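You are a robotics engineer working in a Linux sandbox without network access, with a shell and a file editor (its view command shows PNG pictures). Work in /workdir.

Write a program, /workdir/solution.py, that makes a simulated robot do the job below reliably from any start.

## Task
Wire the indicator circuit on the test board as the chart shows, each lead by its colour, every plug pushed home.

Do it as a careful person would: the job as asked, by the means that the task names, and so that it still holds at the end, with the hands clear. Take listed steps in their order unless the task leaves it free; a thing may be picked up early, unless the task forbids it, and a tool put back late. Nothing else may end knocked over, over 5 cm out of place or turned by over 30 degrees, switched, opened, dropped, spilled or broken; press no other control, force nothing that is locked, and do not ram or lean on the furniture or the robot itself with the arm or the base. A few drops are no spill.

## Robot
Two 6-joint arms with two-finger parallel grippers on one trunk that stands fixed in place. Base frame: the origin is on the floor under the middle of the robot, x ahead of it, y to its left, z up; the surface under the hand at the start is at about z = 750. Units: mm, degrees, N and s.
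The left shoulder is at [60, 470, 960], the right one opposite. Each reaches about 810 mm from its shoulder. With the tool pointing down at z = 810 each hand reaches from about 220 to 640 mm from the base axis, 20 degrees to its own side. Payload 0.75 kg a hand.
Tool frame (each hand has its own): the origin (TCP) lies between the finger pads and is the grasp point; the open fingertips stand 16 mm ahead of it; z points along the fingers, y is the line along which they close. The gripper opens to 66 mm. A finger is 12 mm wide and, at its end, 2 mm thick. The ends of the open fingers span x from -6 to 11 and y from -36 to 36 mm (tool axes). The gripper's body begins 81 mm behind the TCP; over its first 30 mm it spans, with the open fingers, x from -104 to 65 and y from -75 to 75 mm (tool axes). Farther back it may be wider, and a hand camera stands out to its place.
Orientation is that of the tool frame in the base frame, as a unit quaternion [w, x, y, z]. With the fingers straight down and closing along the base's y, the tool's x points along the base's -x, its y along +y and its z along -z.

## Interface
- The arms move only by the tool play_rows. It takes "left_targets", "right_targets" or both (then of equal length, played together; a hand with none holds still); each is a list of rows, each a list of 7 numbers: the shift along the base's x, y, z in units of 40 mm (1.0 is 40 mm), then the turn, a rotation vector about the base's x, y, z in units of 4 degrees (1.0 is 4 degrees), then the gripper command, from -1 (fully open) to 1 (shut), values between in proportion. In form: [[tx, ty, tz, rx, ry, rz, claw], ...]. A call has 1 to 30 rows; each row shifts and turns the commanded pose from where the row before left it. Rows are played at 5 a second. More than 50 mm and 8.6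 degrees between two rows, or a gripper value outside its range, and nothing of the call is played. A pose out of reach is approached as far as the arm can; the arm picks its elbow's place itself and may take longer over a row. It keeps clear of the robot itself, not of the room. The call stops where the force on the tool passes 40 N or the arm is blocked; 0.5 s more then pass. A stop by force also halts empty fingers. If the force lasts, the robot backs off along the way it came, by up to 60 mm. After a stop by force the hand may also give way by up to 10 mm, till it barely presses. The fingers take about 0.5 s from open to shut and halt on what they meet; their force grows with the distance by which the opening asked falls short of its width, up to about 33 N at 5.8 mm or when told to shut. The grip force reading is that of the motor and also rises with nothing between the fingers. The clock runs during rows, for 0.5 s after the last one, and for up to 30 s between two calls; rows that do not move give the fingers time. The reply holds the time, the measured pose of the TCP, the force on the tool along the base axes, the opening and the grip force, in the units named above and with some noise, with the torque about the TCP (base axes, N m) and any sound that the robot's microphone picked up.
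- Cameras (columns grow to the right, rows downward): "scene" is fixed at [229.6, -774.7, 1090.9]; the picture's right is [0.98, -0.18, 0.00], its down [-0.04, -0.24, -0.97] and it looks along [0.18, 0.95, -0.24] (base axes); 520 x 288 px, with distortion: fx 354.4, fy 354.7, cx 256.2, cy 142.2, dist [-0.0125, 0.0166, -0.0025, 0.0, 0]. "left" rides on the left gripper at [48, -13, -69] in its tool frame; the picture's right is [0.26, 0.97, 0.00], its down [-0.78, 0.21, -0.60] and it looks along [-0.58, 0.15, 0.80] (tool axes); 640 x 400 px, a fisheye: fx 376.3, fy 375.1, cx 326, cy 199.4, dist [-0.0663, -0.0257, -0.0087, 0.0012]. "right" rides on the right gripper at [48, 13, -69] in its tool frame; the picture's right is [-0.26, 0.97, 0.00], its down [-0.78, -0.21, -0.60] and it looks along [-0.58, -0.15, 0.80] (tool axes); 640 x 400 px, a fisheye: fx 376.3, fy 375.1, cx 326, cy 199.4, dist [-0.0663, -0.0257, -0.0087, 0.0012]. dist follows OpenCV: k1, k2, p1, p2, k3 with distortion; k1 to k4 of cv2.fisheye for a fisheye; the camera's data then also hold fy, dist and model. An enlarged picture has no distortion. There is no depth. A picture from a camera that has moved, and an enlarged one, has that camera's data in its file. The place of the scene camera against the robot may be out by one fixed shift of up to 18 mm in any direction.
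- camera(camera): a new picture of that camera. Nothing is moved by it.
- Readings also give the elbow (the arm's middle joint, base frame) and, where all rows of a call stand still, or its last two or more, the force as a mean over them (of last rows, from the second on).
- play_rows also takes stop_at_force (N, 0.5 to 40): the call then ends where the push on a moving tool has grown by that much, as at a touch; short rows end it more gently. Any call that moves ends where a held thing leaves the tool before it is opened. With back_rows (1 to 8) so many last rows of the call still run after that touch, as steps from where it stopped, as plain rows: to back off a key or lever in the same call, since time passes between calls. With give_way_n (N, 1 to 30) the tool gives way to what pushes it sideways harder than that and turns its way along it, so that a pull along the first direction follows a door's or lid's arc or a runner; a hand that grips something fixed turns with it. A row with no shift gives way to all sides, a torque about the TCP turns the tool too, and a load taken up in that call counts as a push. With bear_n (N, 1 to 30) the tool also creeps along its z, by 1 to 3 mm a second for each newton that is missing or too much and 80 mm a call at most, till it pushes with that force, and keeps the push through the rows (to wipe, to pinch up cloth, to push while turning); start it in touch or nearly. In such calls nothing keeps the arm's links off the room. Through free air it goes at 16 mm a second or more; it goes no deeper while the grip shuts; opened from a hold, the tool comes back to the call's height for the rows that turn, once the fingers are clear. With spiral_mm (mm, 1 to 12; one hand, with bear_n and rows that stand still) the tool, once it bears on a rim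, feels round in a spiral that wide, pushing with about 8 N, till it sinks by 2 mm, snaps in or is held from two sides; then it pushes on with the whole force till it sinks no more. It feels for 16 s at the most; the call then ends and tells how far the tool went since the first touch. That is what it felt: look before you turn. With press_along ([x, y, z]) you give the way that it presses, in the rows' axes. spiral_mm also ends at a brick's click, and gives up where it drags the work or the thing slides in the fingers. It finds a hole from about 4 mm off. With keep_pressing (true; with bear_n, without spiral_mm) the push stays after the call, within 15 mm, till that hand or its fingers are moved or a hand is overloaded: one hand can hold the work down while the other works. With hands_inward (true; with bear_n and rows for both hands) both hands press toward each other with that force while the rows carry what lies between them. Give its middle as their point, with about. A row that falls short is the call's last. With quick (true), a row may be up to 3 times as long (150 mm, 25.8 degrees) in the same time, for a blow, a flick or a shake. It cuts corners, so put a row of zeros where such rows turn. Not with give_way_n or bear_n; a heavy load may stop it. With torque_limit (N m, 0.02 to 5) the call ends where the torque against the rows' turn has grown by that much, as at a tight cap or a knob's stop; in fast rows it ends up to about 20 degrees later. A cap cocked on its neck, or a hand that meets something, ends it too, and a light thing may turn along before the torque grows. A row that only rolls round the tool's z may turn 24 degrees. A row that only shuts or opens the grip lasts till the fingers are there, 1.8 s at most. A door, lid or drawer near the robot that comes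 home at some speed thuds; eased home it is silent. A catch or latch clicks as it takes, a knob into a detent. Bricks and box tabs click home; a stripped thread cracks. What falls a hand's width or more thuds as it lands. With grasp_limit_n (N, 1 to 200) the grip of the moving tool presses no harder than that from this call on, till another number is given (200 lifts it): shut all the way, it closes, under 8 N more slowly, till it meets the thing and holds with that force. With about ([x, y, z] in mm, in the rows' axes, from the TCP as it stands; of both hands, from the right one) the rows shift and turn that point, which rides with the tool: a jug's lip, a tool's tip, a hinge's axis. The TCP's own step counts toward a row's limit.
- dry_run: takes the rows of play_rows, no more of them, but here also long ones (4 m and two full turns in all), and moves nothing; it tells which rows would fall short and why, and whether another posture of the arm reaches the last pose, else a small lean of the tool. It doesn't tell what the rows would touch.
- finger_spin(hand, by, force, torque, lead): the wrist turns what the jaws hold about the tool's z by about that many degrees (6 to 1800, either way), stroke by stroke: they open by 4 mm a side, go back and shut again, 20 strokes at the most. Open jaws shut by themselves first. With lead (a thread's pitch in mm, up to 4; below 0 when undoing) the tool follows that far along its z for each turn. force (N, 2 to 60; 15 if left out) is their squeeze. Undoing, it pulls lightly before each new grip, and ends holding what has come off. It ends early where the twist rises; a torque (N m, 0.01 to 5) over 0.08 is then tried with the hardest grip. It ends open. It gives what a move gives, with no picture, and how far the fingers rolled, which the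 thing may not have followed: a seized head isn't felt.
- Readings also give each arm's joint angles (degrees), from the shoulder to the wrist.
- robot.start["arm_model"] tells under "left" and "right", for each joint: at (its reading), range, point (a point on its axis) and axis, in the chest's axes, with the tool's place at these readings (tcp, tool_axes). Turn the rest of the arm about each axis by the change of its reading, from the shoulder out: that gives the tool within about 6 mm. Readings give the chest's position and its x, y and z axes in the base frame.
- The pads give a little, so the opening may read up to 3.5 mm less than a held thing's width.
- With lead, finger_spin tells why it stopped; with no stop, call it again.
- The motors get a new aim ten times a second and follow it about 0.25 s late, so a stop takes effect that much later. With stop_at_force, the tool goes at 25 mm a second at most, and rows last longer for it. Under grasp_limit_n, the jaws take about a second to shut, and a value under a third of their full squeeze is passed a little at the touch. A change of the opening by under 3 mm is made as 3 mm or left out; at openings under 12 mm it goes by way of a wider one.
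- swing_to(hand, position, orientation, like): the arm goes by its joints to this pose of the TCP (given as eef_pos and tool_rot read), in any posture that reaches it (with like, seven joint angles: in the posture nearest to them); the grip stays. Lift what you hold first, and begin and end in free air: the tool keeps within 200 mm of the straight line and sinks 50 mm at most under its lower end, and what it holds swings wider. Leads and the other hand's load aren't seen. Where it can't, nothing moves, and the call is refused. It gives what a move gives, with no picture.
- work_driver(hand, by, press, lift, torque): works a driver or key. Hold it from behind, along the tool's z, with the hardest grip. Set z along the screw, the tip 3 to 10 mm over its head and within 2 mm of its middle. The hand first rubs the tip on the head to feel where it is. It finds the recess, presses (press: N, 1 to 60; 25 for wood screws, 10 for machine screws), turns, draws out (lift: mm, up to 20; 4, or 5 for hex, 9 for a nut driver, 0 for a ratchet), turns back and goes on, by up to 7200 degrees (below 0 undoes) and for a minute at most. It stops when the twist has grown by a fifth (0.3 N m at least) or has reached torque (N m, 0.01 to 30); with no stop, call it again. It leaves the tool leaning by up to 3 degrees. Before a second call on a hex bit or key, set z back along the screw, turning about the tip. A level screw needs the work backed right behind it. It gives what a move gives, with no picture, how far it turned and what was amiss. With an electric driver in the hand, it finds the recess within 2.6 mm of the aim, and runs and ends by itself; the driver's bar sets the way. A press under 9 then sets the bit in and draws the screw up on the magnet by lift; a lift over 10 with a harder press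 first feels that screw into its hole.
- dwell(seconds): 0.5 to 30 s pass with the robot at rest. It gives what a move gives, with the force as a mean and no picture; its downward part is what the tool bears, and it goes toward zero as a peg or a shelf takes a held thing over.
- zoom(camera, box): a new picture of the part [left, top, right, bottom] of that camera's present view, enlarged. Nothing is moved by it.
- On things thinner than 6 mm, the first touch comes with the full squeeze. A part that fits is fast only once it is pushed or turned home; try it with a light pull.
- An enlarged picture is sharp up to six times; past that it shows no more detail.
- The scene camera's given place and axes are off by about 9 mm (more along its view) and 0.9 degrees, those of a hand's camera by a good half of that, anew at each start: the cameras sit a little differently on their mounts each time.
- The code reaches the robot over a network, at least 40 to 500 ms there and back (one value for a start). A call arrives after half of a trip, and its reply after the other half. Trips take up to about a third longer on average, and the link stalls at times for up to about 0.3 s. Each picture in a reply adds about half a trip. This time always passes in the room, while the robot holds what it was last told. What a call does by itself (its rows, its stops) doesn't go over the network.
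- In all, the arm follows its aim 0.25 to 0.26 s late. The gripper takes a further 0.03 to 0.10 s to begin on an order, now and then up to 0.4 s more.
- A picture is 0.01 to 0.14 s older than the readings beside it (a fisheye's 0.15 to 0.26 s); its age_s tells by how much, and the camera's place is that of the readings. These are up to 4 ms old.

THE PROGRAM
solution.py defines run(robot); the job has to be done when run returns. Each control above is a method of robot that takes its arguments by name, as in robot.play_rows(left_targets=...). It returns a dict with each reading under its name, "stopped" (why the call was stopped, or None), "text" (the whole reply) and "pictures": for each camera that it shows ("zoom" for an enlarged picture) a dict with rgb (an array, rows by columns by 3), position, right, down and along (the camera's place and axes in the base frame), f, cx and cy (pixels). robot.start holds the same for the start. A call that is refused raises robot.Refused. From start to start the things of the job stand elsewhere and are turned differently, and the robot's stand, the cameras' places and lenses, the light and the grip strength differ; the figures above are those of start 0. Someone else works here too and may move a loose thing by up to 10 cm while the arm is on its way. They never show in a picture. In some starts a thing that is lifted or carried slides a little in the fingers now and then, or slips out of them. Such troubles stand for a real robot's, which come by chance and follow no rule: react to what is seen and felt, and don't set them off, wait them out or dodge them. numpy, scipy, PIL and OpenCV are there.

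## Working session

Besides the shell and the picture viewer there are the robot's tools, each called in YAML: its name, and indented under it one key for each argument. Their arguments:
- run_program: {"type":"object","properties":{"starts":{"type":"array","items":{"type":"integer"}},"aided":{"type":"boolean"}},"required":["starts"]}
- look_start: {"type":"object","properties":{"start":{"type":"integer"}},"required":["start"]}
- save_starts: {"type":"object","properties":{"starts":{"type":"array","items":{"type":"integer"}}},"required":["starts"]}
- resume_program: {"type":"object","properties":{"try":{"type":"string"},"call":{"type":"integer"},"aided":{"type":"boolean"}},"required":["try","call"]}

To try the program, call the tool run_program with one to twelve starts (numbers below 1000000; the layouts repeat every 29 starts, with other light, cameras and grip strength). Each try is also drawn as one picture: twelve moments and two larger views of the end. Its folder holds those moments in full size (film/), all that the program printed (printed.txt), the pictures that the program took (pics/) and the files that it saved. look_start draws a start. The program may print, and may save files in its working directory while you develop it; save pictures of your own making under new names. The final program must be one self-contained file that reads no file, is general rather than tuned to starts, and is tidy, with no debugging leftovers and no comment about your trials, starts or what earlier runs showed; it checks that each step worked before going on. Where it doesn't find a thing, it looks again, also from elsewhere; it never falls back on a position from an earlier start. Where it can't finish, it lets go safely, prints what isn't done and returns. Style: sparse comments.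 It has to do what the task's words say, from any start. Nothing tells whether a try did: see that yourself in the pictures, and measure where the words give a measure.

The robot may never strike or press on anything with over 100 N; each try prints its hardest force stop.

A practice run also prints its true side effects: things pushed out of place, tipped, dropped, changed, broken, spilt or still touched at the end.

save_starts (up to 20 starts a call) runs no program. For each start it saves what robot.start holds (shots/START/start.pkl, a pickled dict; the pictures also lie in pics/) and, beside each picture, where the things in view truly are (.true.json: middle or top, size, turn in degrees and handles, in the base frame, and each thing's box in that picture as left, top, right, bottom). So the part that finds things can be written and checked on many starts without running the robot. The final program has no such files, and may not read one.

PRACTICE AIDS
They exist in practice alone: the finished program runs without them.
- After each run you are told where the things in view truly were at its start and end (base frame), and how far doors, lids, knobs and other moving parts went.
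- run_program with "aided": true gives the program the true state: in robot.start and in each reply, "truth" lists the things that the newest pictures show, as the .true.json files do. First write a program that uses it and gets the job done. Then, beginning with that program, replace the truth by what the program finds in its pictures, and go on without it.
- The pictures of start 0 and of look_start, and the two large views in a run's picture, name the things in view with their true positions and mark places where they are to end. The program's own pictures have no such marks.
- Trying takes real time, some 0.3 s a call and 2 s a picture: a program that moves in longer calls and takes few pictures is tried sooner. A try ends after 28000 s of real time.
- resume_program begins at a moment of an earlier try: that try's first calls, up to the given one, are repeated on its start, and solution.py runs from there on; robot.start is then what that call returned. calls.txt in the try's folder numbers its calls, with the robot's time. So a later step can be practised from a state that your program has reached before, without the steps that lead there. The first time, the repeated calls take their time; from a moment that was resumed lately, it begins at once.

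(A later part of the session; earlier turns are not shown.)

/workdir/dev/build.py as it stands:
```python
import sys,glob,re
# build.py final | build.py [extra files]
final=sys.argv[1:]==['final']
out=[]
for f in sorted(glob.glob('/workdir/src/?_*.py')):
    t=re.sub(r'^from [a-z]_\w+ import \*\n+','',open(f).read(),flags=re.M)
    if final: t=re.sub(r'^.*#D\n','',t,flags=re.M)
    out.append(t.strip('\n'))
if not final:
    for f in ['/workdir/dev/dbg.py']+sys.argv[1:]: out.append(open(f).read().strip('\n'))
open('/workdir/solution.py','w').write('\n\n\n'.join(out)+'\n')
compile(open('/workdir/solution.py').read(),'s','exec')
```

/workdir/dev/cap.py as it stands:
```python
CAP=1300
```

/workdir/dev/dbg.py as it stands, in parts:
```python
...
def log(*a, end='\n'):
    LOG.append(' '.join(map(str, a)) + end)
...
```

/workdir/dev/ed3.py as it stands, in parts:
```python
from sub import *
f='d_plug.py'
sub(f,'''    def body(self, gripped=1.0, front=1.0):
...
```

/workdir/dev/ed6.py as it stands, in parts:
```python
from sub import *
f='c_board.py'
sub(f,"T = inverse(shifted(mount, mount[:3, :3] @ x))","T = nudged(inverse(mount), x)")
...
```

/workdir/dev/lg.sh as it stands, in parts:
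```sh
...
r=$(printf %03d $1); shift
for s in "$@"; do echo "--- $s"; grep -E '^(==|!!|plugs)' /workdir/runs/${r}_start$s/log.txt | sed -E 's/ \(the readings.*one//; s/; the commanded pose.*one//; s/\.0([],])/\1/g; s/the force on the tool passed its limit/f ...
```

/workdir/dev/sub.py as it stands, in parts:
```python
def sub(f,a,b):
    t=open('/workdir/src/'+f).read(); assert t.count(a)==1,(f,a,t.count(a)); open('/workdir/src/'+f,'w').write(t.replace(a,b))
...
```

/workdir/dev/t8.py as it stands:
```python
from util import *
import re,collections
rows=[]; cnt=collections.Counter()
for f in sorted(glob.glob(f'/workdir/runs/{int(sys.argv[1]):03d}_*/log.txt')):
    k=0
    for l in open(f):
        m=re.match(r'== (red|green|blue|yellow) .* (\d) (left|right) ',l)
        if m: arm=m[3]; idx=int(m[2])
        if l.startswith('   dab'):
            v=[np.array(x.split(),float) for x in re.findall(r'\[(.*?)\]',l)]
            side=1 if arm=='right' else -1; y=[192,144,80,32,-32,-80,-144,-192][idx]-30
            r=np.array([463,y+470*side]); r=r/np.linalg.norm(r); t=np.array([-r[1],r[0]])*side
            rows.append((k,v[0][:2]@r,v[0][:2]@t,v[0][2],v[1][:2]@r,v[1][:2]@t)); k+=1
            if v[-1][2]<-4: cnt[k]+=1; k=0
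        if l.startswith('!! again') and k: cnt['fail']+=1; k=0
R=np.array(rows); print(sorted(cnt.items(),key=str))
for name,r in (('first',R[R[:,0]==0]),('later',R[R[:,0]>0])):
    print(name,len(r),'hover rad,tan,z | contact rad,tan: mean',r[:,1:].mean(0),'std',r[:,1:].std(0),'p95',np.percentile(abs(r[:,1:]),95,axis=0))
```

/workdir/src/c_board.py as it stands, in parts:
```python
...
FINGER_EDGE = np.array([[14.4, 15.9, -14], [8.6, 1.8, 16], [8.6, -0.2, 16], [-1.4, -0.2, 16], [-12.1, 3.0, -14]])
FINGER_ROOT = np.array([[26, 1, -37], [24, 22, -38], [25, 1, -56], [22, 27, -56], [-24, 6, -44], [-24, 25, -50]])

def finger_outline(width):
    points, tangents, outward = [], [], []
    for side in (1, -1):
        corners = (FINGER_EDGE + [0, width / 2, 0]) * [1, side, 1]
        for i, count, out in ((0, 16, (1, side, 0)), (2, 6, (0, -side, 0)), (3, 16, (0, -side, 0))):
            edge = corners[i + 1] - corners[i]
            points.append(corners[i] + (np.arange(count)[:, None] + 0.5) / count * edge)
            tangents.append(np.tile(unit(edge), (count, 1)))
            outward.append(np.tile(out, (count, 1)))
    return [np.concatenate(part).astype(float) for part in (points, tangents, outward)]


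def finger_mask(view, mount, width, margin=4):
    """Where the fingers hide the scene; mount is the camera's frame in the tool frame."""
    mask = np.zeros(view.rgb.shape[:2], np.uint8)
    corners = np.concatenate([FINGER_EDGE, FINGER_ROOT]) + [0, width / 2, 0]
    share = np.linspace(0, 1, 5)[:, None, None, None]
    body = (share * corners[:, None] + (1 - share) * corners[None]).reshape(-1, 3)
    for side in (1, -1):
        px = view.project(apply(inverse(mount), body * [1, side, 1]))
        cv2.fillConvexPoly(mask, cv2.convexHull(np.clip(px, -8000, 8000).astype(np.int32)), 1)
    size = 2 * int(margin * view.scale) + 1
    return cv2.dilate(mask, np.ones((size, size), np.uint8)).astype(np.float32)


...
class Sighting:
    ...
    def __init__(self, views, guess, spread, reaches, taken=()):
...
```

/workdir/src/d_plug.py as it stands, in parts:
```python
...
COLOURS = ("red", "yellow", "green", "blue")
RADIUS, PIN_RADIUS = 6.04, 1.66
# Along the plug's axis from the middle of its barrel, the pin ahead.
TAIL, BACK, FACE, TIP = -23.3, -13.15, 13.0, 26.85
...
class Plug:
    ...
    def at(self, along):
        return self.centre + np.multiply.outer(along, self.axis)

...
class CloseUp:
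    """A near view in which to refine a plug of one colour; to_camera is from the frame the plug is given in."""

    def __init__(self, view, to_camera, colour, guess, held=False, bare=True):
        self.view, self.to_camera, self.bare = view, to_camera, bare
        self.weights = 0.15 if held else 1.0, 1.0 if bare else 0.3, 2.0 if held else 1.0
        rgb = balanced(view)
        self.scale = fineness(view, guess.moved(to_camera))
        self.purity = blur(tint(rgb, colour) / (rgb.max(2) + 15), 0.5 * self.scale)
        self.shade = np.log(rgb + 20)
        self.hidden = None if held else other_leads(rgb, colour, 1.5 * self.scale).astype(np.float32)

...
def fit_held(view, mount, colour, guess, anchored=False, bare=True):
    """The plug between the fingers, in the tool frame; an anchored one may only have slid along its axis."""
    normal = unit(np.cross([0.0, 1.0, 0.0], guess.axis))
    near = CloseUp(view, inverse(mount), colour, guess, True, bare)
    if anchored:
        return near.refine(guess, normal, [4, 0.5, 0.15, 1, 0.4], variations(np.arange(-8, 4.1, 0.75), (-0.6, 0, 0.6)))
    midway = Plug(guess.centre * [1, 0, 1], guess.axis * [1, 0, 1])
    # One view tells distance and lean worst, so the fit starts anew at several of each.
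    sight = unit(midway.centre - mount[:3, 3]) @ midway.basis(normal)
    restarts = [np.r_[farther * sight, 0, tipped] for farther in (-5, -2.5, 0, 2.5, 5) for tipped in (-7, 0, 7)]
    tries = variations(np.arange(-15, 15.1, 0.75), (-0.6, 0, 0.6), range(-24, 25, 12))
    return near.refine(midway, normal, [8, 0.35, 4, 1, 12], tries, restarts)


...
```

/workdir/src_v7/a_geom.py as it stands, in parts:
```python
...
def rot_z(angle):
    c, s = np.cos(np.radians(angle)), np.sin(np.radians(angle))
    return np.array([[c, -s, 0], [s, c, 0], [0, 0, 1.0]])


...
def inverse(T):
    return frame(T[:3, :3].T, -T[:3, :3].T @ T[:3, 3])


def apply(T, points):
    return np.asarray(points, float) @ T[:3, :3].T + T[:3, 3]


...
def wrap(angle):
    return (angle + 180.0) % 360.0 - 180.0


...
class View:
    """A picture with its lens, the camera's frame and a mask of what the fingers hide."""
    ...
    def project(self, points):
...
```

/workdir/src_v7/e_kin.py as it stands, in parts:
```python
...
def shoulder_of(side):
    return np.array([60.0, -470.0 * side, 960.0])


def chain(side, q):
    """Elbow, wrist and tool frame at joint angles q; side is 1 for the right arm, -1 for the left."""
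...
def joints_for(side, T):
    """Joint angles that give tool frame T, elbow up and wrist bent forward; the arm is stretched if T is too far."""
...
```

View /workdir/view/a.png

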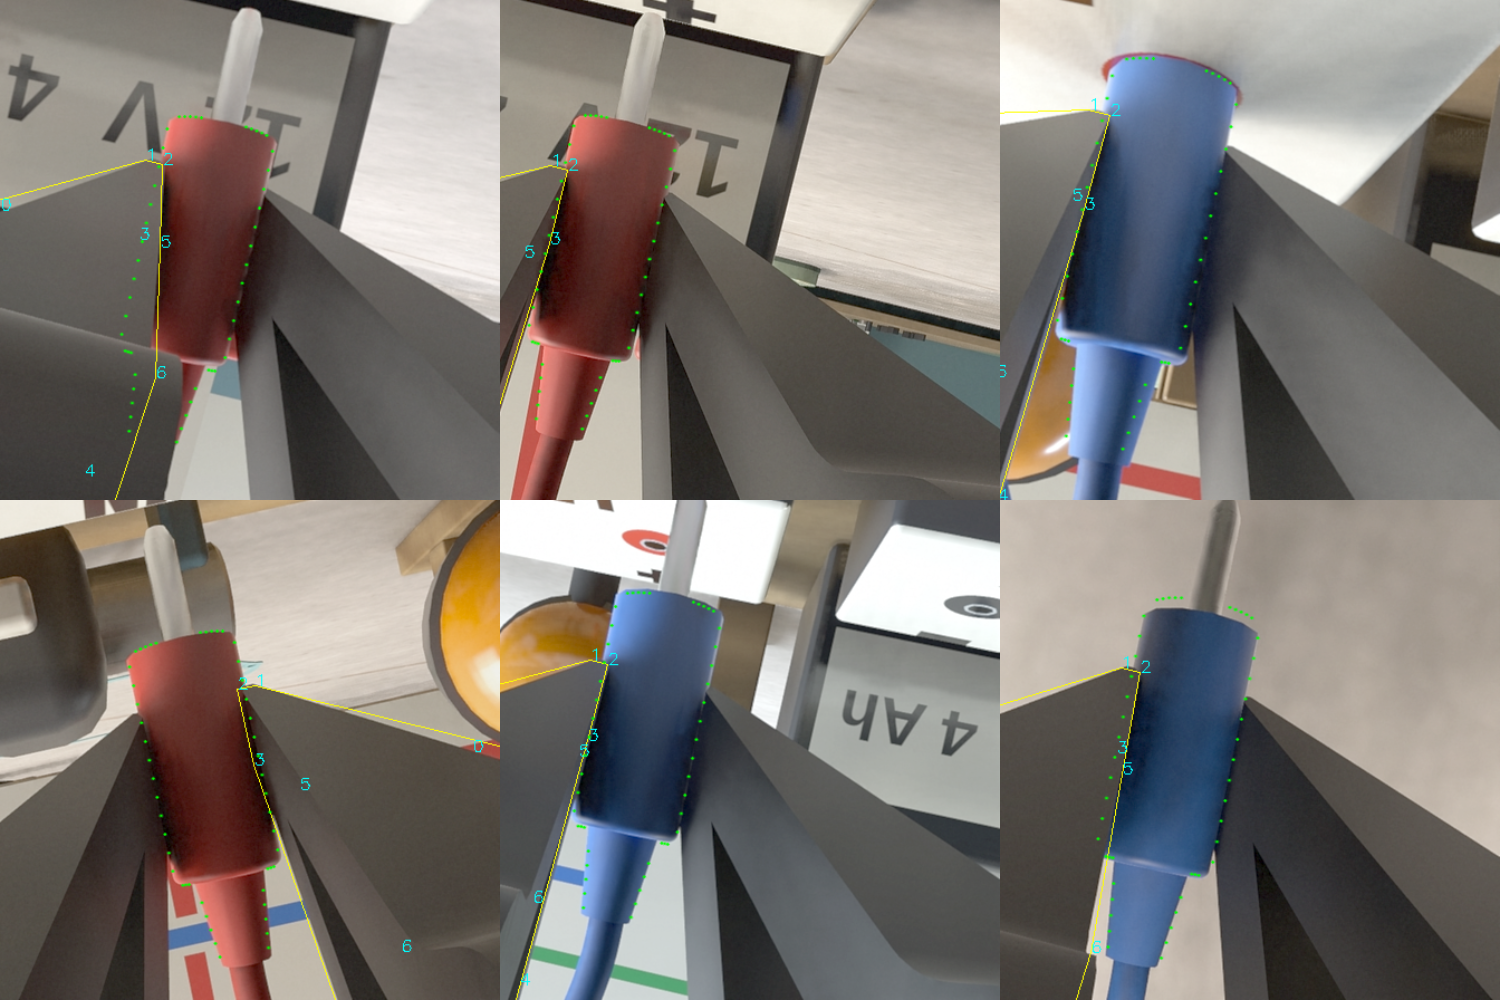

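```bash
cd /workdir && python3 - <<'EOF'
import sys; sys.path.insert(0,'dev')
from sub import *
sub('c_board.py',"[[26, 1, -37], [24, 22, -38], [25, 1, -56],","[[26, 6.8, -45], [24, 22, -38], [25, 6.8, -56],")
sub('c_board.py',"def finger_mask(view, mount, width, margin=4):","def finger_mask(view, mount, width, sides=(1, -1), margin=4):")
sub('c_board.py',"""    for side in (1, -1):
        px = view.project(apply(inverse(mount), body""","""    for side in sides:
        px = view.project(apply(inverse(mount), body""")
sub('d_plug.py',"""    def __init__(self, view, to_camera, colour, guess, held=False, bare=True):
        self.view, self.to_camera, self.bare = view, to_camera, bare
        self.weights = 0.15 if held else 1.0, 1.0 if bare else 0.3, 2.0 if held else 1.0
""","""    def __init__(self, view, to_camera, colour, guess, finger=None, bare=True):
        self.view, self.to_camera, self.bare = view, to_camera, bare
        held = finger is not None
        self.weights = 0.15 if held else 1.0, 1.0 if bare else 0.3, 2.0 if held else 1.0
""")
sub('d_plug.py',"self.hidden = None if held else other_leads","self.hidden = finger if held else other_leads")
sub('d_plug.py',"""    near = CloseUp(view, inverse(mount), colour, guess, True, bare)
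""","""    finger = finger_mask(view, mount, GRIP_WIDTH, [1 if mount[1, 3] > 0 else -1], 0)
    near = CloseUp(view, inverse(mount), colour, guess, finger, bare)
""")
sub('d_plug.py',"RADIUS, PIN_RADIUS = 6.04, 1.66","RADIUS, PIN_RADIUS, GRIP_WIDTH = 6.04, 1.66, 11.0")
EOF
cat > dev/t35.py <<'EOF'
# old v. new held fit on the saved views named in 'held' and report lines
import sys,re,pickle,glob,importlib
src=sys.argv[1]; sys.path.insert(0,'/workdir/'+src)
import numpy as np, cv2; cv2.setNumThreads(1)
from d_plug import *
out={}
for run in sorted(glob.glob('/workdir/runs/044_start*')):
    colour=None; todo=[]; contact=False
    for l in open(run+'/log.txt'):
        m=re.match(r'== (?:unplug )?(red|green|blue|yellow)',l)
        if m: colour=m.group(1)
        if 'read gap' in l: contact=True
        m=re.match(r'(?:held (\d+) )|(?:(\d+) c\d+ tip)',l)
        if m: todo.append((int(m.group(1) or m.group(2)),colour,not contact)); contact=False
    for n,colour,bare in todo[:40]:
        d=pickle.load(open(f'{run}/v{n:03d}.pkl','rb')); d['rgb']=cv2.imdecode(d['rgb'],1)
        if d['load'] is None: continue
        v=View(d); g=Plug(*d['load']); p=fit_held(v,d['mount'],colour,g,False,bare); k=fit_held(v,d['mount'],colour,g,True,bare)
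        out[run[-3:],n]=(d['arm'],d['mount'][1,3],bare,p.at(TIP),p.axis,p.quality,k.at(TIP),k.quality,colour)
pickle.dump(out,open(f'/workdir/view/held_{src}.pkl','wb'))
EOF
time (python3 dev/t35.py src_v7 & python3 dev/t35.py src; wait)
cat > dev/t36.py <<'EOF'
import pickle,numpy as np
np.set_printoptions(precision=2,suppress=True,linewidth=200)
a,b=(pickle.load(open(f'/workdir/view/held_{s}.pkl','rb')) for s in ('src_v7','src'))
for key in sorted({(k[0],a[k][0]) for k in a},key=lambda key:[abs(a[k][1]) for k in a if (k[0],a[k][0])==key][0]):
    ks=[k for k in a if (k[0],a[k][0])==key]; t=''
    for bare in (True,False):
        kk=[k for k in ks if a[k][2]==bare]
        if not kk: continue
        q=lambda d,i:'%.2f/%.2f'%(np.median([d[k][i] for k in kk]),min(d[k][i] for k in kk))
        dt=[np.linalg.norm(a[k][3]-b[k][3]) for k in kk]
        t+=f' | n{len(kk):2d} q {q(a,5)} -> {q(b,5)} dtip {np.median(dt):.1f}/{max(dt):.1f}'
    print(key[0],key[1][0],'%5.1f'%a[ks[0]][1],t)
EOF
python3 dev/t36.py
```

```text
127 r   5.7  | n 8 q 0.91/0.75 -> 0.94/0.76 dtip 0.0/0.0 | n 2 q 0.83/0.81 -> 0.87/0.83 dtip 0.0/0.0
127 l  -9.6  | n21 q 0.86/0.65 -> 0.87/0.65 dtip 0.0/0.2 | n 9 q 0.82/0.57 -> 0.87/0.58 dtip 0.3/2.2
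139 r  10.0  | n21 q 0.85/0.66 -> 0.87/0.67 dtip 0.0/0.1 | n 7 q 0.82/0.75 -> 0.85/0.77 dtip 0.0/0.4
141 l -10.5  | n 8 q 0.91/0.69 -> 0.92/0.69 dtip 0.0/0.0 | n 3 q 0.83/0.77 -> 0.79/0.74 dtip 0.1/2.8
125 r  10.9  | n23 q 0.88/0.58 -> 0.87/0.61 dtip 0.0/0.1 | n 7 q 0.85/0.73 -> 0.85/0.77 dtip 0.1/0.2
116 l -11.0  | n 9 q 0.92/0.63 -> 0.93/0.64 dtip 0.0/0.0 | n 3 q 0.81/0.81 -> 0.83/0.82 dtip 0.0/0.1
122 l -11.1  | n11 q 0.92/0.69 -> 0.93/0.72 dtip 0.0/2.4 | n 3 q 0.92/0.61 -> 0.90/0.62 dtip 0.0/0.2
129 l -11.4  | n13 q 0.80/0.62 -> 0.84/0.58 dtip 0.0/0.4 | n 7 q 0.84/0.74 -> 0.85/0.72 dtip 0.1/0.7
140 r  11.8  | n28 q 0.78/0.60 -> 0.80/0.61 dtip 0.0/1.6 | n10 q 0.75/0.56 -> 0.76/0.57 dtip 0.4/1.4
119 l -12.2  | n12 q 0.83/0.57 -> 0.83/0.62 dtip 0.0/0.2 | n 2 q 0.77/0.66 -> 0.78/0.67 dtip 0.3/0.3
119 r  12.2  | n13 q 0.91/0.68 -> 0.92/0.69 dtip 0.0/0.1 | n 4 q 0.89/0.72 -> 0.90/0.74 dtip 0.1/0.1
116 r  12.3  | n16 q 0.83/0.64 -> 0.87/0.67 dtip 0.0/4.8 | n 7 q 0.84/0.76 -> 0.84/0.76 dtip 0.1/0.9
129 r  12.5  | n16 q 0.90/0.78 -> 0.92/0.78 dtip 0.0/0.1 | n 4 q 0.88/0.83 -> 0.88/0.84 dtip 0.1/0.1
125 l -13.0  | n 6 q 0.87/0.80 -> 0.88/0.81 dtip 0.0/0.0 | n 3 q 0.83/0.77 -> 0.84/0.79 dtip 0.0/0.1
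128 r  13.1  | n17 q 0.84/0.67 -> 0.83/0.66 dtip 0.0/1.5 | n 7 q 0.84/0.79 -> 0.83/0.81 dtip 0.3/1.8
139 l -13.1  | n 6 q 0.91/0.81 -> 0.94/0.83 dtip 0.0/0.0 | n 2 q 0.85/0.84 -> 0.86/0.86 dtip 0.0/0.0
122 r  13.3  | n16 q 0.85/0.62 -> 0.89/0.66 dtip 0.0/1.6 | n 5 q 0.88/0.77 -> 0.90/0.81 dtip 0.1/0.6
128 l -13.3  | n 9 q 0.94/0.65 -> 0.95/0.65 dtip 0.0/0.1 | n 3 q 0.80/0.67 -> 0.81/0.73 dtip 0.1/2.5
143 r  13.6  | n 8 q 0.91/0.69 -> 0.91/0.69 dtip 0.0/2.5 | n 2 q 0.88/0.81 -> 0.89/0.83 dtip 0.1/0.1
141 r  14.3  | n20 q 0.92/0.79 -> 0.93/0.69 dtip 0.0/3.0 | n 6 q 0.81/0.67 -> 0.83/0.67 dtip 0.1/0.3
144 r  14.8  | n17 q 0.89/0.65 -> 0.90/0.58 dtip 0.0/2.0 | n 4 q 0.84/0.80 -> 0.84/0.76 dtip 0.1/1.9
143 l -15.9  | n21 q 0.88/0.75 -> 0.92/0.71 dtip 0.1/1.8 | n 7 q 0.84/0.73 -> 0.86/0.74 dtip 0.5/2.5
144 l -20.3  | n12 q 0.50/0.44 -> 0.76/0.68 dtip 0.1/3.6 | n 7 q 0.54/0.46 -> 0.88/0.81 dtip 0.2/0.7
real	6m26.749s
user	12m30.480s
sys	0m8.731s
```

```bash
cd /workdir && python3 dev/build.py final && python3 dev/lint.py && python3 dev/build.py dev/cap.py
```

```text
unused top ['run']
unused attrs set()
undefined joined {'parts'}
```

run_program:
  starts: [119,127,144,133,135,136,137,142,146,148,156,173]
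  aided: false

```text
start 119: the program ran to its end; ended at 1016 s after 560 calls; force stops 0; side effects: none; picture: runs/046_start119/film.png
truly, at the start (base frame, mm): red lead middle [416.0, 104.0, 754.0]; red plug middle [408.0, 281.0, 756.0], turned 1.0 degrees; red plug middle [392.0, -71.0, 757.0], turned 23.0 degrees; yellow lead middle [307.0, 114.0, 753.0]; yellow plug middle [298.0, 294.0, 756.0], turned 5.0 degrees; yellow plug middle [286.0, -64.0, 756.0], turned -10.0 degrees; blue lead middle [421.0, 69.0, 753.0]; blue plug middle [377.0, 241.0, 756.0], turned 11.0 degrees; blue plug middle [434.0, -108.0, 756.0], turned 5.0 degrees; green lead middle [394.0, -31.0, 753.0]; green plug middle [359.0, 141.0, 756.0], turned 14.0 degrees; green plug middle [373.0, -205.0, 756.0], turned -7.0 degrees
truly, at the end (base frame, mm): red lead middle [532.0, 106.0, 865.0]; red plug middle [523.0, 212.0, 804.0], turned 33.0 degrees; red plug middle [523.0, -12.0, 804.0], turned -5.0 degrees; yellow lead middle [547.0, -113.0, 888.0]; yellow plug middle [523.0, -60.0, 804.0], turned -30.0 degrees; yellow plug middle [523.0, -124.0, 804.0], turned 20.0 degrees; blue lead middle [527.0, -38.0, 870.0]; blue plug middle [523.0, 100.0, 804.0], turned -19.0 degrees; blue plug middle [523.0, -172.0, 804.0], turned -87.0 degrees; green lead middle [530.0, 120.0, 897.0]; green plug middle [523.0, 164.0, 804.0], turned -38.0 degrees; green plug middle [523.0, 52.0, 804.0], turned 28.0 degrees
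seated 8 troubles 3 relays 0 lifts 1 rakes 0 regrips 1 calls 560

start 127: the program ran to its end; ended at 1145 s after 530 calls; force stops 0; side effects: none; picture: runs/046_start127/film.png
truly, at the start (base frame, mm): red lead middle [459.0, 13.0, 754.0]; red plug middle [454.0, 192.0, 756.0], turned 6.0 degrees; red plug middle [450.0, -165.0, 756.0], turned -6.0 degrees; yellow lead middle [280.0, 51.0, 753.0]; yellow plug middle [259.0, 230.0, 756.0], turned 9.0 degrees; yellow plug middle [272.0, -128.0, 756.0], turned -6.0 degrees; blue lead middle [432.0, 71.0, 753.0]; blue plug middle [415.0, 250.0, 756.0], turned 8.0 degrees; blue plug middle [420.0, -108.0, 756.0], turned -8.0 degrees; green lead middle [330.0, -8.0, 753.0]; green plug middle [314.0, 171.0, 756.0], turned 10.0 degrees; green plug middle [318.0, -187.0, 756.0], turned -6.0 degrees
truly, at the end (base frame, mm): red lead middle [524.0, 100.0, 883.0]; red plug middle [523.0, 212.0, 804.0], turned 70.0 degrees; red plug middle [523.0, -12.0, 804.0], turned 6.0 degrees; yellow lead middle [513.0, -114.0, 893.0]; yellow plug middle [523.0, -60.0, 804.0], turned -33.0 degrees; yellow plug middle [523.0, -124.0, 804.0], turned -18.0 degrees; blue lead middle [525.0, -36.0, 870.0]; blue plug middle [523.0, 100.0, 804.0], turned -14.0 degrees; blue plug middle [523.0, -172.0, 804.0], turned -36.0 degrees; green lead middle [511.0, 156.0, 839.0]; green plug middle [523.0, 52.0, 804.0], turned 17.0 degrees; green plug middle [523.0, 164.0, 804.0], turned -18.0 degrees
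seated 8 troubles 2 relays 0 lifts 0 rakes 0 regrips 2 calls 530

start 144: the program ran to its end; ended at 818 s after 502 calls; force stops 0; side effects: none; picture: runs/046_start144/film.png
truly, at the start (base frame, mm): red lead middle [411.0, 0.0, 753.0]; red plug middle [443.0, 176.0, 756.0], turned -2.0 degrees; red plug middle [390.0, -177.0, 756.0], turned -7.0 degrees; yellow lead middle [422.0, -101.0, 753.0]; yellow plug middle [457.0, 73.0, 756.0], turned -8.0 degrees; yellow plug middle [361.0, -269.0, 756.0], turned -18.0 degrees; blue lead middle [425.0, -98.0, 754.0]; blue plug middle [387.0, 79.0, 756.0], turned -179.0 degrees; blue plug middle [435.0, -278.0, 756.0], turned -174.0 degrees; green lead middle [334.0, -50.0, 753.0]; green plug middle [318.0, 129.0, 756.0], turned 9.0 degrees; green plug middle [320.0, -229.0, 756.0], turned -7.0 degrees
truly, at the end (base frame, mm): red lead middle [533.0, -8.0, 879.0]; red plug middle [523.0, 112.0, 804.0], turned -15.0 degrees; red plug middle [523.0, -112.0, 804.0], turned -71.0 degrees; yellow lead middle [536.0, -217.0, 880.0]; yellow plug middle [523.0, -160.0, 804.0], turned 9.0 degrees; yellow plug middle [523.0, -224.0, 804.0], turned 20.0 degrees; blue lead middle [531.0, -140.0, 870.0]; blue plug middle [523.0, 0.0, 804.0], turned -2.0 degrees; blue plug middle [523.0, -272.0, 804.0], turned -33.0 degrees; green lead middle [506.0, 28.0, 891.0]; green plug middle [523.0, 64.0, 804.0], turned 37.0 degrees; green plug middle [523.0, -48.0, 804.0], turned 11.0 degrees
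truly, parts that move: rear wheel turns from 0 (shut) to 360 (open) degrees: 0 at the start, 0 to 0 on the way, 0 at the end
seated 8 troubles 1 relays 0 lifts 0 rakes 0 regrips 2 calls 502

start 133: the program ran to its end; ended at 977 s after 521 calls; force stops 0; side effects: none; picture: runs/046_start133/film.png
truly, at the start (base frame, mm): red lead middle [420.0, 51.0, 753.0]; red plug middle [389.0, 237.0, 756.0], turned 0.0 degrees; red plug middle [386.0, -121.0, 756.0], turned -8.0 degrees; yellow lead middle [281.0, -43.0, 753.0]; yellow plug middle [268.0, 136.0, 756.0], turned 7.0 degrees; yellow plug middle [265.0, -221.0, 756.0], turned -9.0 degrees; blue lead middle [399.0, -55.0, 753.0]; blue plug middle [378.0, 124.0, 756.0], turned 10.0 degrees; blue plug middle [391.0, -234.0, 756.0], turned -7.0 degrees; green lead middle [462.0, -39.0, 753.0]; green plug middle [427.0, 135.0, 756.0], turned 33.0 degrees; green plug middle [470.0, -220.0, 756.0], turned 2.0 degrees
truly, at the end (base frame, mm): red lead middle [545.0, -16.0, 887.0]; red plug middle [523.0, 112.0, 804.0], turned -18.0 degrees; red plug middle [523.0, -112.0, 804.0], turned -3.0 degrees; yellow lead middle [527.0, -225.0, 880.0]; yellow plug middle [523.0, -160.0, 804.0], turned 3.0 degrees; yellow plug middle [523.0, -224.0, 804.0], turned -23.0 degrees; blue lead middle [526.0, -136.0, 868.0]; blue plug middle [523.0, 0.0, 804.0], turned 13.0 degrees; blue plug middle [523.0, -272.0, 804.0], turned -77.0 degrees; green lead middle [553.0, 20.0, 885.0]; green plug middle [523.0, 64.0, 804.0], turned -41.0 degrees; green plug middle [523.0, -48.0, 804.0], turned 15.0 degrees
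seated 8 troubles 2 relays 0 lifts 0 rakes 2 regrips 1 calls 521

start 135: the program ran to its end; ended at 1223 s after 623 calls; force stops 0; side effects: none; picture: runs/046_start135/film.png
truly, at the start (base frame, mm): red lead middle [367.0, 6.0, 754.0]; red plug middle [355.0, 186.0, 756.0], turned -3.0 degrees; red plug middle [356.0, -172.0, 756.0], turned -5.0 degrees; yellow lead middle [364.0, 50.0, 753.0]; yellow plug middle [409.0, 222.0, 756.0], turned -13.0 degrees; yellow plug middle [290.0, -112.0, 756.0], turned -18.0 degrees; blue lead middle [448.0, 92.0, 753.0]; blue plug middle [473.0, 268.0, 756.0], turned 1.0 degrees; blue plug middle [445.0, -89.0, 756.0], turned 7.0 degrees; green lead middle [434.0, -86.0, 753.0]; green plug middle [466.0, 90.0, 756.0], turned -4.0 degrees; green plug middle [374.0, -256.0, 756.0], turned -22.0 degrees
truly, at the end (base frame, mm): red lead middle [491.0, 53.0, 869.0]; red plug middle [523.0, -62.0, 804.0], turned 113.0 degrees; red plug middle [523.0, 162.0, 804.0], turned 71.0 degrees; yellow lead middle [512.0, -162.0, 893.0]; yellow plug middle [523.0, -110.0, 804.0], turned 8.0 degrees; yellow plug middle [523.0, -174.0, 804.0], turned -24.0 degrees; blue lead middle [533.0, -83.0, 862.0]; blue plug middle [523.0, 50.0, 804.0], turned -5.0 degrees; blue plug middle [523.0, -222.0, 804.0], turned -160.0 degrees; green lead middle [513.0, 82.0, 892.0]; green plug middle [523.0, 114.0, 804.0], turned 14.0 degrees; green plug middle [523.0, 2.0, 804.0], turned 38.0 degrees
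seated 8 troubles 5 relays 2 lifts 1 rakes 2 regrips 0 calls 623

start 136: the program ran to its end; ended at 1142 s after 649 calls; force stops 0; side effects: none; picture: runs/046_start136/film.png
truly, at the start (base frame, mm): red lead middle [427.0, 56.0, 754.0]; red plug middle [416.0, 234.0, 756.0], turned 2.0 degrees; red plug middle [403.0, -120.0, 756.0], turned -6.0 degrees; yellow lead middle [296.0, -77.0, 753.0]; yellow plug middle [269.0, 101.0, 756.0], turned 11.0 degrees; yellow plug middle [293.0, -256.0, 756.0], turned -4.0 degrees; blue lead middle [428.0, 12.0, 753.0]; blue plug middle [361.0, 177.0, 756.0], turned 20.0 degrees; blue plug middle [460.0, -164.0, 756.0], turned 10.0 degrees; green lead middle [343.0, -38.0, 753.0]; green plug middle [307.0, 138.0, 756.0], turned 16.0 degrees; green plug middle [350.0, -218.0, 756.0], turned 0.0 degrees
truly, at the end (base frame, mm): red lead middle [527.0, 49.0, 857.0]; red plug middle [523.0, -62.0, 804.0], turned 156.0 degrees; red plug middle [523.0, 162.0, 804.0], turned 179.0 degrees; yellow lead middle [534.0, -170.0, 889.0]; yellow plug middle [523.0, -110.0, 804.0], turned 0.0 degrees; yellow plug middle [523.0, -174.0, 804.0], turned -21.0 degrees; blue lead middle [526.0, -81.0, 864.0]; blue plug middle [523.0, 50.0, 804.0], turned 1.0 degrees; blue plug middle [523.0, -222.0, 804.0], turned -176.0 degrees; green lead middle [530.0, 70.0, 894.0]; green plug middle [523.0, 114.0, 804.0], turned 60.0 degrees; green plug middle [523.0, 2.0, 804.0], turned 17.0 degrees
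truly, parts that move: rear wheel turns from 0 (shut) to 360 (open) degrees: 0 at the start, 0 to 0 on the way, 0 at the end
seated 8 troubles 2 relays 0 lifts 1 rakes 0 regrips 3 calls 649

start 137: the program ran to its end; ended at 1373 s after 662 calls; force stops 0; side effects: none; picture: runs/046_start137/film.png
truly, at the start (base frame, mm): red lead middle [363.0, 49.0, 759.0]; red plug middle [375.0, 228.0, 756.0], turned 5.0 degrees; red plug middle [344.0, -129.0, 756.0], turned -15.0 degrees; yellow lead middle [296.0, -20.0, 753.0]; yellow plug middle [276.0, 159.0, 756.0], turned 9.0 degrees; yellow plug middle [286.0, -199.0, 756.0], turned -6.0 degrees; blue lead middle [441.0, 2.0, 753.0]; blue plug middle [441.0, 182.0, 756.0], turned 3.0 degrees; blue plug middle [412.0, -175.0, 756.0], turned -14.0 degrees; green lead middle [388.0, -59.0, 755.0]; green plug middle [375.0, 116.0, 756.0], turned -3.0 degrees; green plug middle [351.0, -230.0, 756.0], turned -14.0 degrees
truly, at the end (base frame, mm): red lead middle [525.0, 56.0, 882.0]; red plug middle [523.0, 162.0, 804.0], turned -91.0 degrees; red plug middle [523.0, -62.0, 804.0], turned -177.0 degrees; yellow lead middle [542.0, -170.0, 862.0]; yellow plug middle [523.0, -110.0, 804.0], turned 4.0 degrees; yellow plug middle [523.0, -174.0, 804.0], turned 36.0 degrees; blue lead middle [530.0, -86.0, 869.0]; blue plug middle [523.0, 50.0, 804.0], turned -6.0 degrees; blue plug middle [523.0, -222.0, 804.0], turned -55.0 degrees; green lead middle [519.0, 10.0, 840.0]; green plug middle [523.0, 114.0, 804.0], turned 146.0 degrees; green plug middle [523.0, 2.0, 804.0], turned -128.0 degrees
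seated 8 troubles 3 relays 2 lifts 1 rakes 0 regrips 4 calls 662

start 142: the program ran to its end; ended at 963 s after 520 calls; force stops 0; side effects: none; picture: runs/046_start142/film.png
truly, at the start (base frame, mm): red lead middle [381.0, -42.0, 753.0]; red plug middle [360.0, 137.0, 756.0], turned 22.0 degrees; red plug middle [375.0, -222.0, 756.0], turned 4.0 degrees; yellow lead middle [293.0, -31.0, 753.0]; yellow plug middle [268.0, 147.0, 756.0], turned 11.0 degrees; yellow plug middle [290.0, -210.0, 756.0], turned -5.0 degrees; blue lead middle [420.0, -122.0, 755.0]; blue plug middle [405.0, 65.0, 756.0], turned -4.0 degrees; blue plug middle [369.0, -292.0, 756.0], turned 177.0 degrees; green lead middle [421.0, -96.0, 753.0]; green plug middle [344.0, 68.0, 757.0], turned -124.0 degrees; green plug middle [466.0, -271.0, 756.0], turned -96.0 degrees
truly, at the end (base frame, mm): red lead middle [516.0, 7.0, 883.0]; red plug middle [523.0, 112.0, 804.0], turned 71.0 degrees; red plug middle [523.0, -112.0, 804.0], turned 13.0 degrees; yellow lead middle [523.0, -216.0, 893.0]; yellow plug middle [523.0, -160.0, 804.0], turned 15.0 degrees; yellow plug middle [523.0, -224.0, 804.0], turned -18.0 degrees; blue lead middle [532.0, -143.0, 876.0]; blue plug middle [523.0, 0.0, 804.0], turned 4.0 degrees; blue plug middle [523.0, -272.0, 804.0], turned -21.0 degrees; green lead middle [522.0, 27.0, 895.0]; green plug middle [523.0, 64.0, 804.0], turned 0.0 degrees; green plug middle [523.0, -48.0, 804.0], turned 15.0 degrees
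seated 8 troubles 2 relays 0 lifts 0 rakes 1 regrips 2 calls 520

start 146: the program ran to its end; ended at 908 s after 508 calls; force stops 0; side effects: none; picture: runs/046_start146/film.png
truly, at the start (base frame, mm): red lead middle [390.0, 57.0, 753.0]; red plug middle [377.0, 237.0, 756.0], turned 11.0 degrees; red plug middle [373.0, -121.0, 756.0], turned -8.0 degrees; yellow lead middle [343.0, 132.0, 753.0]; yellow plug middle [368.0, 311.0, 756.0], turned -5.0 degrees; yellow plug middle [290.0, -39.0, 756.0], turned -22.0 degrees; blue lead middle [441.0, -25.0, 753.0]; blue plug middle [416.0, 153.0, 756.0], turned 11.0 degrees; blue plug middle [436.0, -205.0, 756.0], turned -6.0 degrees; green lead middle [331.0, -25.0, 754.0]; green plug middle [301.0, 154.0, 756.0], turned 5.0 degrees; green plug middle [289.0, -204.0, 756.0], turned -3.0 degrees
truly, at the end (base frame, mm): red lead middle [527.0, 107.0, 886.0]; red plug middle [523.0, 212.0, 804.0], turned 75.0 degrees; red plug middle [523.0, -12.0, 804.0], turned -14.0 degrees; yellow lead middle [516.0, -94.0, 897.0]; yellow plug middle [523.0, -60.0, 804.0], turned -28.0 degrees; yellow plug middle [523.0, -124.0, 804.0], turned -124.0 degrees; blue lead middle [530.0, -37.0, 867.0]; blue plug middle [523.0, 100.0, 804.0], turned -5.0 degrees; blue plug middle [523.0, -172.0, 804.0], turned -71.0 degrees; green lead middle [523.0, 152.0, 883.0]; green plug middle [523.0, 164.0, 804.0], turned -19.0 degrees; green plug middle [523.0, 52.0, 804.0], turned 32.0 degrees
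truly, parts that move: rear wheel turns from 0 (shut) to 360 (open) degrees: 0 at the start, 0 to 0 on the way, 0 at the end
seated 8 troubles 3 relays 0 lifts 0 rakes 0 regrips 1 calls 508

start 148: the program ran to its end; ended at 1174 s after 586 calls; force stops 0; side effects: none; picture: runs/046_start148/film.png
truly, at the start (base frame, mm): red lead middle [416.0, 104.0, 754.0]; red plug middle [408.0, 281.0, 756.0], turned 1.0 degrees; red plug middle [392.0, -71.0, 757.0], turned 23.0 degrees; yellow lead middle [307.0, 114.0, 753.0]; yellow plug middle [298.0, 294.0, 756.0], turned 5.0 degrees; yellow plug middle [286.0, -64.0, 756.0], turned -10.0 degrees; blue lead middle [421.0, 69.0, 753.0]; blue plug middle [377.0, 241.0, 756.0], turned 11.0 degrees; blue plug middle [434.0, -108.0, 756.0], turned 5.0 degrees; green lead middle [394.0, -31.0, 753.0]; green plug middle [359.0, 141.0, 756.0], turned 14.0 degrees; green plug middle [373.0, -205.0, 756.0], turned -7.0 degrees
truly, at the end (base frame, mm): red lead middle [534.0, 104.0, 883.0]; red plug middle [523.0, 212.0, 804.0], turned 70.0 degrees; red plug middle [523.0, -12.0, 804.0], turned 0.0 degrees; yellow lead middle [551.0, -118.0, 882.0]; yellow plug middle [523.0, -60.0, 804.0], turned -30.0 degrees; yellow plug middle [523.0, -124.0, 804.0], turned 18.0 degrees; blue lead middle [522.0, -33.0, 856.0]; blue plug middle [523.0, 100.0, 804.0], turned 19.0 degrees; blue plug middle [523.0, -172.0, 804.0], turned -105.0 degrees; green lead middle [516.0, 133.0, 893.0]; green plug middle [523.0, 164.0, 804.0], turned -19.0 degrees; green plug middle [523.0, 52.0, 804.0], turned 22.0 degrees
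seated 8 troubles 4 relays 0 lifts 1 rakes 0 regrips 2 calls 586

start 156: the program ran to its end; ended at 988 s after 611 calls; force stops 0; side effects: none; picture: runs/046_start156/film.png
truly, at the start (base frame, mm): red lead middle [459.0, 13.0, 754.0]; red plug middle [454.0, 192.0, 756.0], turned 6.0 degrees; red plug middle [450.0, -165.0, 756.0], turned -6.0 degrees; yellow lead middle [280.0, 51.0, 753.0]; yellow plug middle [259.0, 230.0, 756.0], turned 9.0 degrees; yellow plug middle [272.0, -128.0, 756.0], turned -6.0 degrees; blue lead middle [432.0, 71.0, 753.0]; blue plug middle [415.0, 250.0, 756.0], turned 8.0 degrees; blue plug middle [420.0, -108.0, 756.0], turned -8.0 degrees; green lead middle [330.0, -8.0, 753.0]; green plug middle [314.0, 171.0, 756.0], turned 10.0 degrees; green plug middle [318.0, -187.0, 756.0], turned -6.0 degrees
truly, at the end (base frame, mm): red lead middle [527.0, 104.0, 881.0]; red plug middle [523.0, 212.0, 804.0], turned 71.0 degrees; red plug middle [523.0, -12.0, 804.0], turned 10.0 degrees; yellow lead middle [520.0, -116.0, 893.0]; yellow plug middle [523.0, -60.0, 804.0], turned -39.0 degrees; yellow plug middle [523.0, -124.0, 804.0], turned -12.0 degrees; blue lead middle [527.0, -36.0, 870.0]; blue plug middle [523.0, 100.0, 804.0], turned -15.0 degrees; blue plug middle [523.0, -172.0, 804.0], turned -34.0 degrees; green lead middle [513.0, 156.0, 842.0]; green plug middle [523.0, 52.0, 804.0], turned 18.0 degrees; green plug middle [523.0, 164.0, 804.0], turned -18.0 degrees
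seated 8 troubles 4 relays 1 lifts 0 rakes 0 regrips 4 calls 611

start 173: the program ran to its end; ended at 859 s after 463 calls; force stops 0; side effects: none; picture: runs/046_start173/film.png
truly, at the start (base frame, mm): red lead middle [411.0, 0.0, 753.0]; red plug middle [443.0, 176.0, 756.0], turned -2.0 degrees; red plug middle [390.0, -178.0, 756.0], turned -7.0 degrees; yellow lead middle [422.0, -101.0, 753.0]; yellow plug middle [457.0, 73.0, 756.0], turned -8.0 degrees; yellow plug middle [360.0, -269.0, 756.0], turned -18.0 degrees; blue lead middle [425.0, -98.0, 754.0]; blue plug middle [387.0, 79.0, 756.0], turned -179.0 degrees; blue plug middle [435.0, -278.0, 756.0], turned -174.0 degrees; green lead middle [334.0, -50.0, 753.0]; green plug middle [318.0, 128.0, 756.0], turned 9.0 degrees; green plug middle [320.0, -230.0, 756.0], turned -7.0 degrees
truly, at the end (base frame, mm): red lead middle [533.0, -7.0, 879.0]; red plug middle [523.0, 112.0, 804.0], turned -13.0 degrees; red plug middle [523.0, -112.0, 804.0], turned -72.0 degrees; yellow lead middle [538.0, -217.0, 878.0]; yellow plug middle [523.0, -160.0, 804.0], turned 10.0 degrees; yellow plug middle [523.0, -224.0, 804.0], turned 19.0 degrees; blue lead middle [530.0, -139.0, 869.0]; blue plug middle [523.0, 0.0, 804.0], turned 2.0 degrees; blue plug middle [523.0, -272.0, 804.0], turned -19.0 degrees; green lead middle [499.0, 9.0, 896.0]; green plug middle [523.0, 64.0, 804.0], turned 142.0 degrees; green plug middle [523.0, -48.0, 804.0], turned 4.0 degrees
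truly, parts that move: rear wheel turns from 0 (shut) to 360 (open) degrees: 0 at the start, 0 to 0 on the way, 0 at the end
seated 8 troubles 1 relays 0 lifts 0 rakes 0 regrips 1 calls 463
```

```bash
cd /workdir && cp -r src src_v8; grep -H '^!!' runs/046_start*/log.txt | sed -E 's/runs.046_start//; s/.log.txt//; s/ \(the readings.*one//; s/; the commanded pose.*one//' | cut -c1-150; python3 dev/t8.py 46 | tail -8;  python3 dev/t8.py 44 | tail -8
```

```text
119:!! lost command [-0.  -2.6 -0.1  0.  -0.4  0.2] [ 52.  60.  51.  27.  39. 135.] 164
119:!! lost command [ 0.  -2.4 -0.8  0.3 -0.3  0.2] [ 52.  56.  50.  23.  45. 140.] 165
119:!! lost command [-0.1 -2.1 -1.1  0.6  0.2 -0.6] [ 61.  58.  51.  24.  42. 139.] 183
127:!! lost command [-0.  -3.  -0.2  0.2 -0.6 -0. ] [ 65.  64.  44.  16.  41. 152.] 305
127:!! lost command [ 0.1 -2.1 -0.9  0.6  0.4 -0.8] [ 53.  56.  62. -64.  24.  72.] 430
133:!! lost command [ 0.  -2.5  0.1  0.2 -0.6 -0.2] [ 53.  61.  55.  40.  41. 124.] 320
133:!! lost command [ 0.1 -2.8  0.6 -0.  -0.6  0.6] [ 53.  60.  54.  40.  42. 125.] 329
135:!! green a green plug is held too near its end 204
135:!! lost command [ 0.1 -1.9 -1.6 -0.2  0.4 -0. ] [55. 60. 42. -2. 62.  7.] 205
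135:!! lost command [-0.  -1.9 -1.7  0.   0.6 -0.3] [55. 60. 42. -2. 64.  7.] 206
135:!! lost command [ 0.2 -2.1 -0.9 -0.6  0.6  0.6] [ 58.  59.  50.  28.  42. 134.] 349
135:!! lost command [ 0.1 -2.6  0.2  0.1 -0.3  0.3] [ 57.  60.  52.  19.  33. 150.] 519
136:!! again 274
136:!! lost command [ 0.1 -1.9 -1.1 -0.1  0.6  0. ] [ 56.  57.  54.  29.  43. 127.] 335
137:!! lost command [-0.1 -2.1 -0.8  0.3 -0.1 -0. ] [ 55.  60.  47.  27.  45. 128.] 260
137:!! green a green plug is held too near its end 325
137:!! lost command [-0.2 -1.4 -2.8  0.1  0.8 -0.4] [ 69.  59.  36. -10.  82.  78.] 461
142:!! lost command [ 0.  -2.  -0.8  0.7  0.2 -0.4] [ 66.  55.  68.  36.  30. 127.] 409
142:!! lost command [ 0.  -2.  -0.8  0.7  0.2 -0.4] [ 66.  55.  68.  36.  30. 127.] 409
144:!! lost command [-0.1 -2.6  0.1  0.   0.1  0.1] [ 48.  55.  61.  33.  34. 128.] 286
146:!! lost command [-0.1 -2.6  0.   0.4  0.2 -0.3] [ 55.  56.  60.  35.  37. 119.] 160
146:!! lost command [-0.1 -2.3 -0.4 -0.1  0.1 -0.2] [ 56.  56.  61. -70.  28.  85.] 397
146:!! lost command [-0.1 -2.3 -0.5  0.4 -0.4 -0.4] [ 56.  56.  62. -70.  28.  84.] 408
148:!! lost command [ 0.  -1.8 -1.4 -0.4  0.8  1. ] [ 52.  59.  54.  29.  36. 134.] 150
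148:!! lost command [ 0.  -2.1 -1.6  0.1  0.2  0.3] [ 52.  55.  54.  25.  42. 138.] 151
148:!! lost command [-0.1 -1.7 -1.6 -0.2  0.4  0.7] [ 59.  53.  60.  29.  38. 131.] 169
148:!! lost command [-0.1 -2.  -1.   0.7 -0.6 -0.3] [ 51.  47.  65.  34.  44. 118.] 347
156:!! red a red plug is not properly in the fingers 111
156:!! red a red plug is held too near its end 183
156:!! lost command [ 0.  -1.8 -0.9 -0.  -0.   0. ] [ 65.  66.  45.  17.  37. 152.] 395
156:!! lost command [ 0.1 -2.2 -1.1 -0.8  0.7  1. ] [ 65.  63.  47.  15.  39. 153.] 405
173:!! lost command [-0.1 -1.7 -1.3  0.  -0.   0.3] [ 48.  59.  60.  32.  32. 128.] 240
[('fail', 1), (1, 78), (2, 9), (4, 4), (6, 1), (7, 1)]
first 94 hover rad,tan,z | contact rad,tan: mean [-0.13 -0.1   2.99 -0.05  0.04] std [0.5  0.46 0.79 0.51 0.46] p95 [0.97 0.9  4.63 1.11 0.94]
later 39 hover rad,tan,z | contact rad,tan: mean [-0.26 -0.01  2.32  0.1   0.22] std [0.65 0.58 1.16 0.52 0.52] p95 [1.49 1.12 3.63 1.06 1.06]
[('fail', 8), (1, 80), (2, 8), (4, 3), (6, 1), (8, 1)]
first 102 hover rad,tan,z | contact rad,tan: mean [-0.1  -0.63  3.04  0.06 -0.42] std [0.59 1.11 1.01 0.52 1.01] p95 [1.34 3.29 4.6  1.06 2.56]
later 66 hover rad,tan,z | contact rad,tan: mean [-0.03 -1.17  2.84  0.53 -0.86] std [0.73 1.32 1.73 0.68 1.45] p95 [1.53 3.58 6.62 1.68 3.43]
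```

```bash
cd /workdir && cat > dev/t37.py <<'EOF'
import sys,pickle,glob; sys.path.insert(0,'src')
from f_rig import *
np.set_printoptions(precision=2,suppress=True,linewidth=200)
R=[]
for k,run in enumerate(sorted(glob.glob('runs/046_start*'))):
    ctx=pickle.load(open(run+'/ctx.pkl','rb')); last={}
    for c in sorted(ctx): last[ctx[c]['n']+1]=c
    for n,c in last.items():
        try: d=pickle.load(open(f'{run}/v{n:03d}.pkl','rb'))
        except FileNotFoundError: continue
        a=[a for a in ctx[c]['arms'] if a['name']==d['arm']][0]
        if a['push'].any() or d['pose'][2,3]<790: continue
        q=joints_for(a['side'],d['read']); s=wrap(joints_for(a['side'],a['command'])-q)
        e,w,T=chain(a['side'],q); rad=rot_z(a['side']*q[0])[:,0]
        R.append([k,a['side'],*s,*a['drift'],(e-shoulder_of(a['side']))@rad/300,(w-e)@rad/300,(T[:3,3]-w)@rad/200,*q])
R=np.array(R); print(len(R))
for j in (1,2,4):
    for cols in ([14,15,16],):
        X=np.c_[R[:,cols],R[:,8+j],np.ones(len(R))]; y=R[:,2+j]; co=np.linalg.lstsq(X,y,rcond=None)[0]
        print(j,co,'std',y.std().round(2),'->',(y-X@co).std().round(2))
        print('   per run',[round((y-X@co)[R[:,0]==k].mean(),2) for k in range(12)])
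EOF
python3 dev/t37.py; grep -h -A1 '^held' runs/046_start*/log.txt | grep tip | sed -E 's/.*tip \[ *([-0-9.]+) +([-0-9.]+) +([-0-9.]+) *\].*/\3/' | sort -n | awk '{a[NR]=$1}END{print a[1],a[int(NR*.1)],a[int(NR/2)],a[int(NR*.9)],a[NR]}'
```

```text
994
1 [-0.71 -0.45 -0.04  0.71 -0.23] std 0.75 -> 0.28
   per run [np.float64(-0.02), np.float64(-0.0), np.float64(-0.23), np.float64(0.04), np.float64(0.16), np.float64(0.14), np.float64(0.02), np.float64(-0.21), np.float64(0.03), np.float64(0.25), np.float64(-0.18), np.float64(-0.06)]
2 [-0.3  -0.59 -0.13  0.41  0.16] std 0.59 -> 0.4
   per run [np.float64(0.03), np.float64(-0.02), np.float64(0.32), np.float64(-0.1), np.float64(-0.22), np.float64(-0.13), np.float64(-0.05), np.float64(0.21), np.float64(0.02), np.float64(-0.29), np.float64(0.22), np.float64(0.11)]
4 [ 0.24 -0.68 -0.17  0.1   0.46] std 0.32 -> 0.28
   per run [np.float64(0.02), np.float64(0.08), np.float64(-0.12), np.float64(0.06), np.float64(0.08), np.float64(-0.02), np.float64(0.04), np.float64(0.04), np.float64(-0.01), np.float64(-0.05), np.float64(-0.05), np.float64(-0.08)]
13.8 15.7 19.8 22.6 25.5
```

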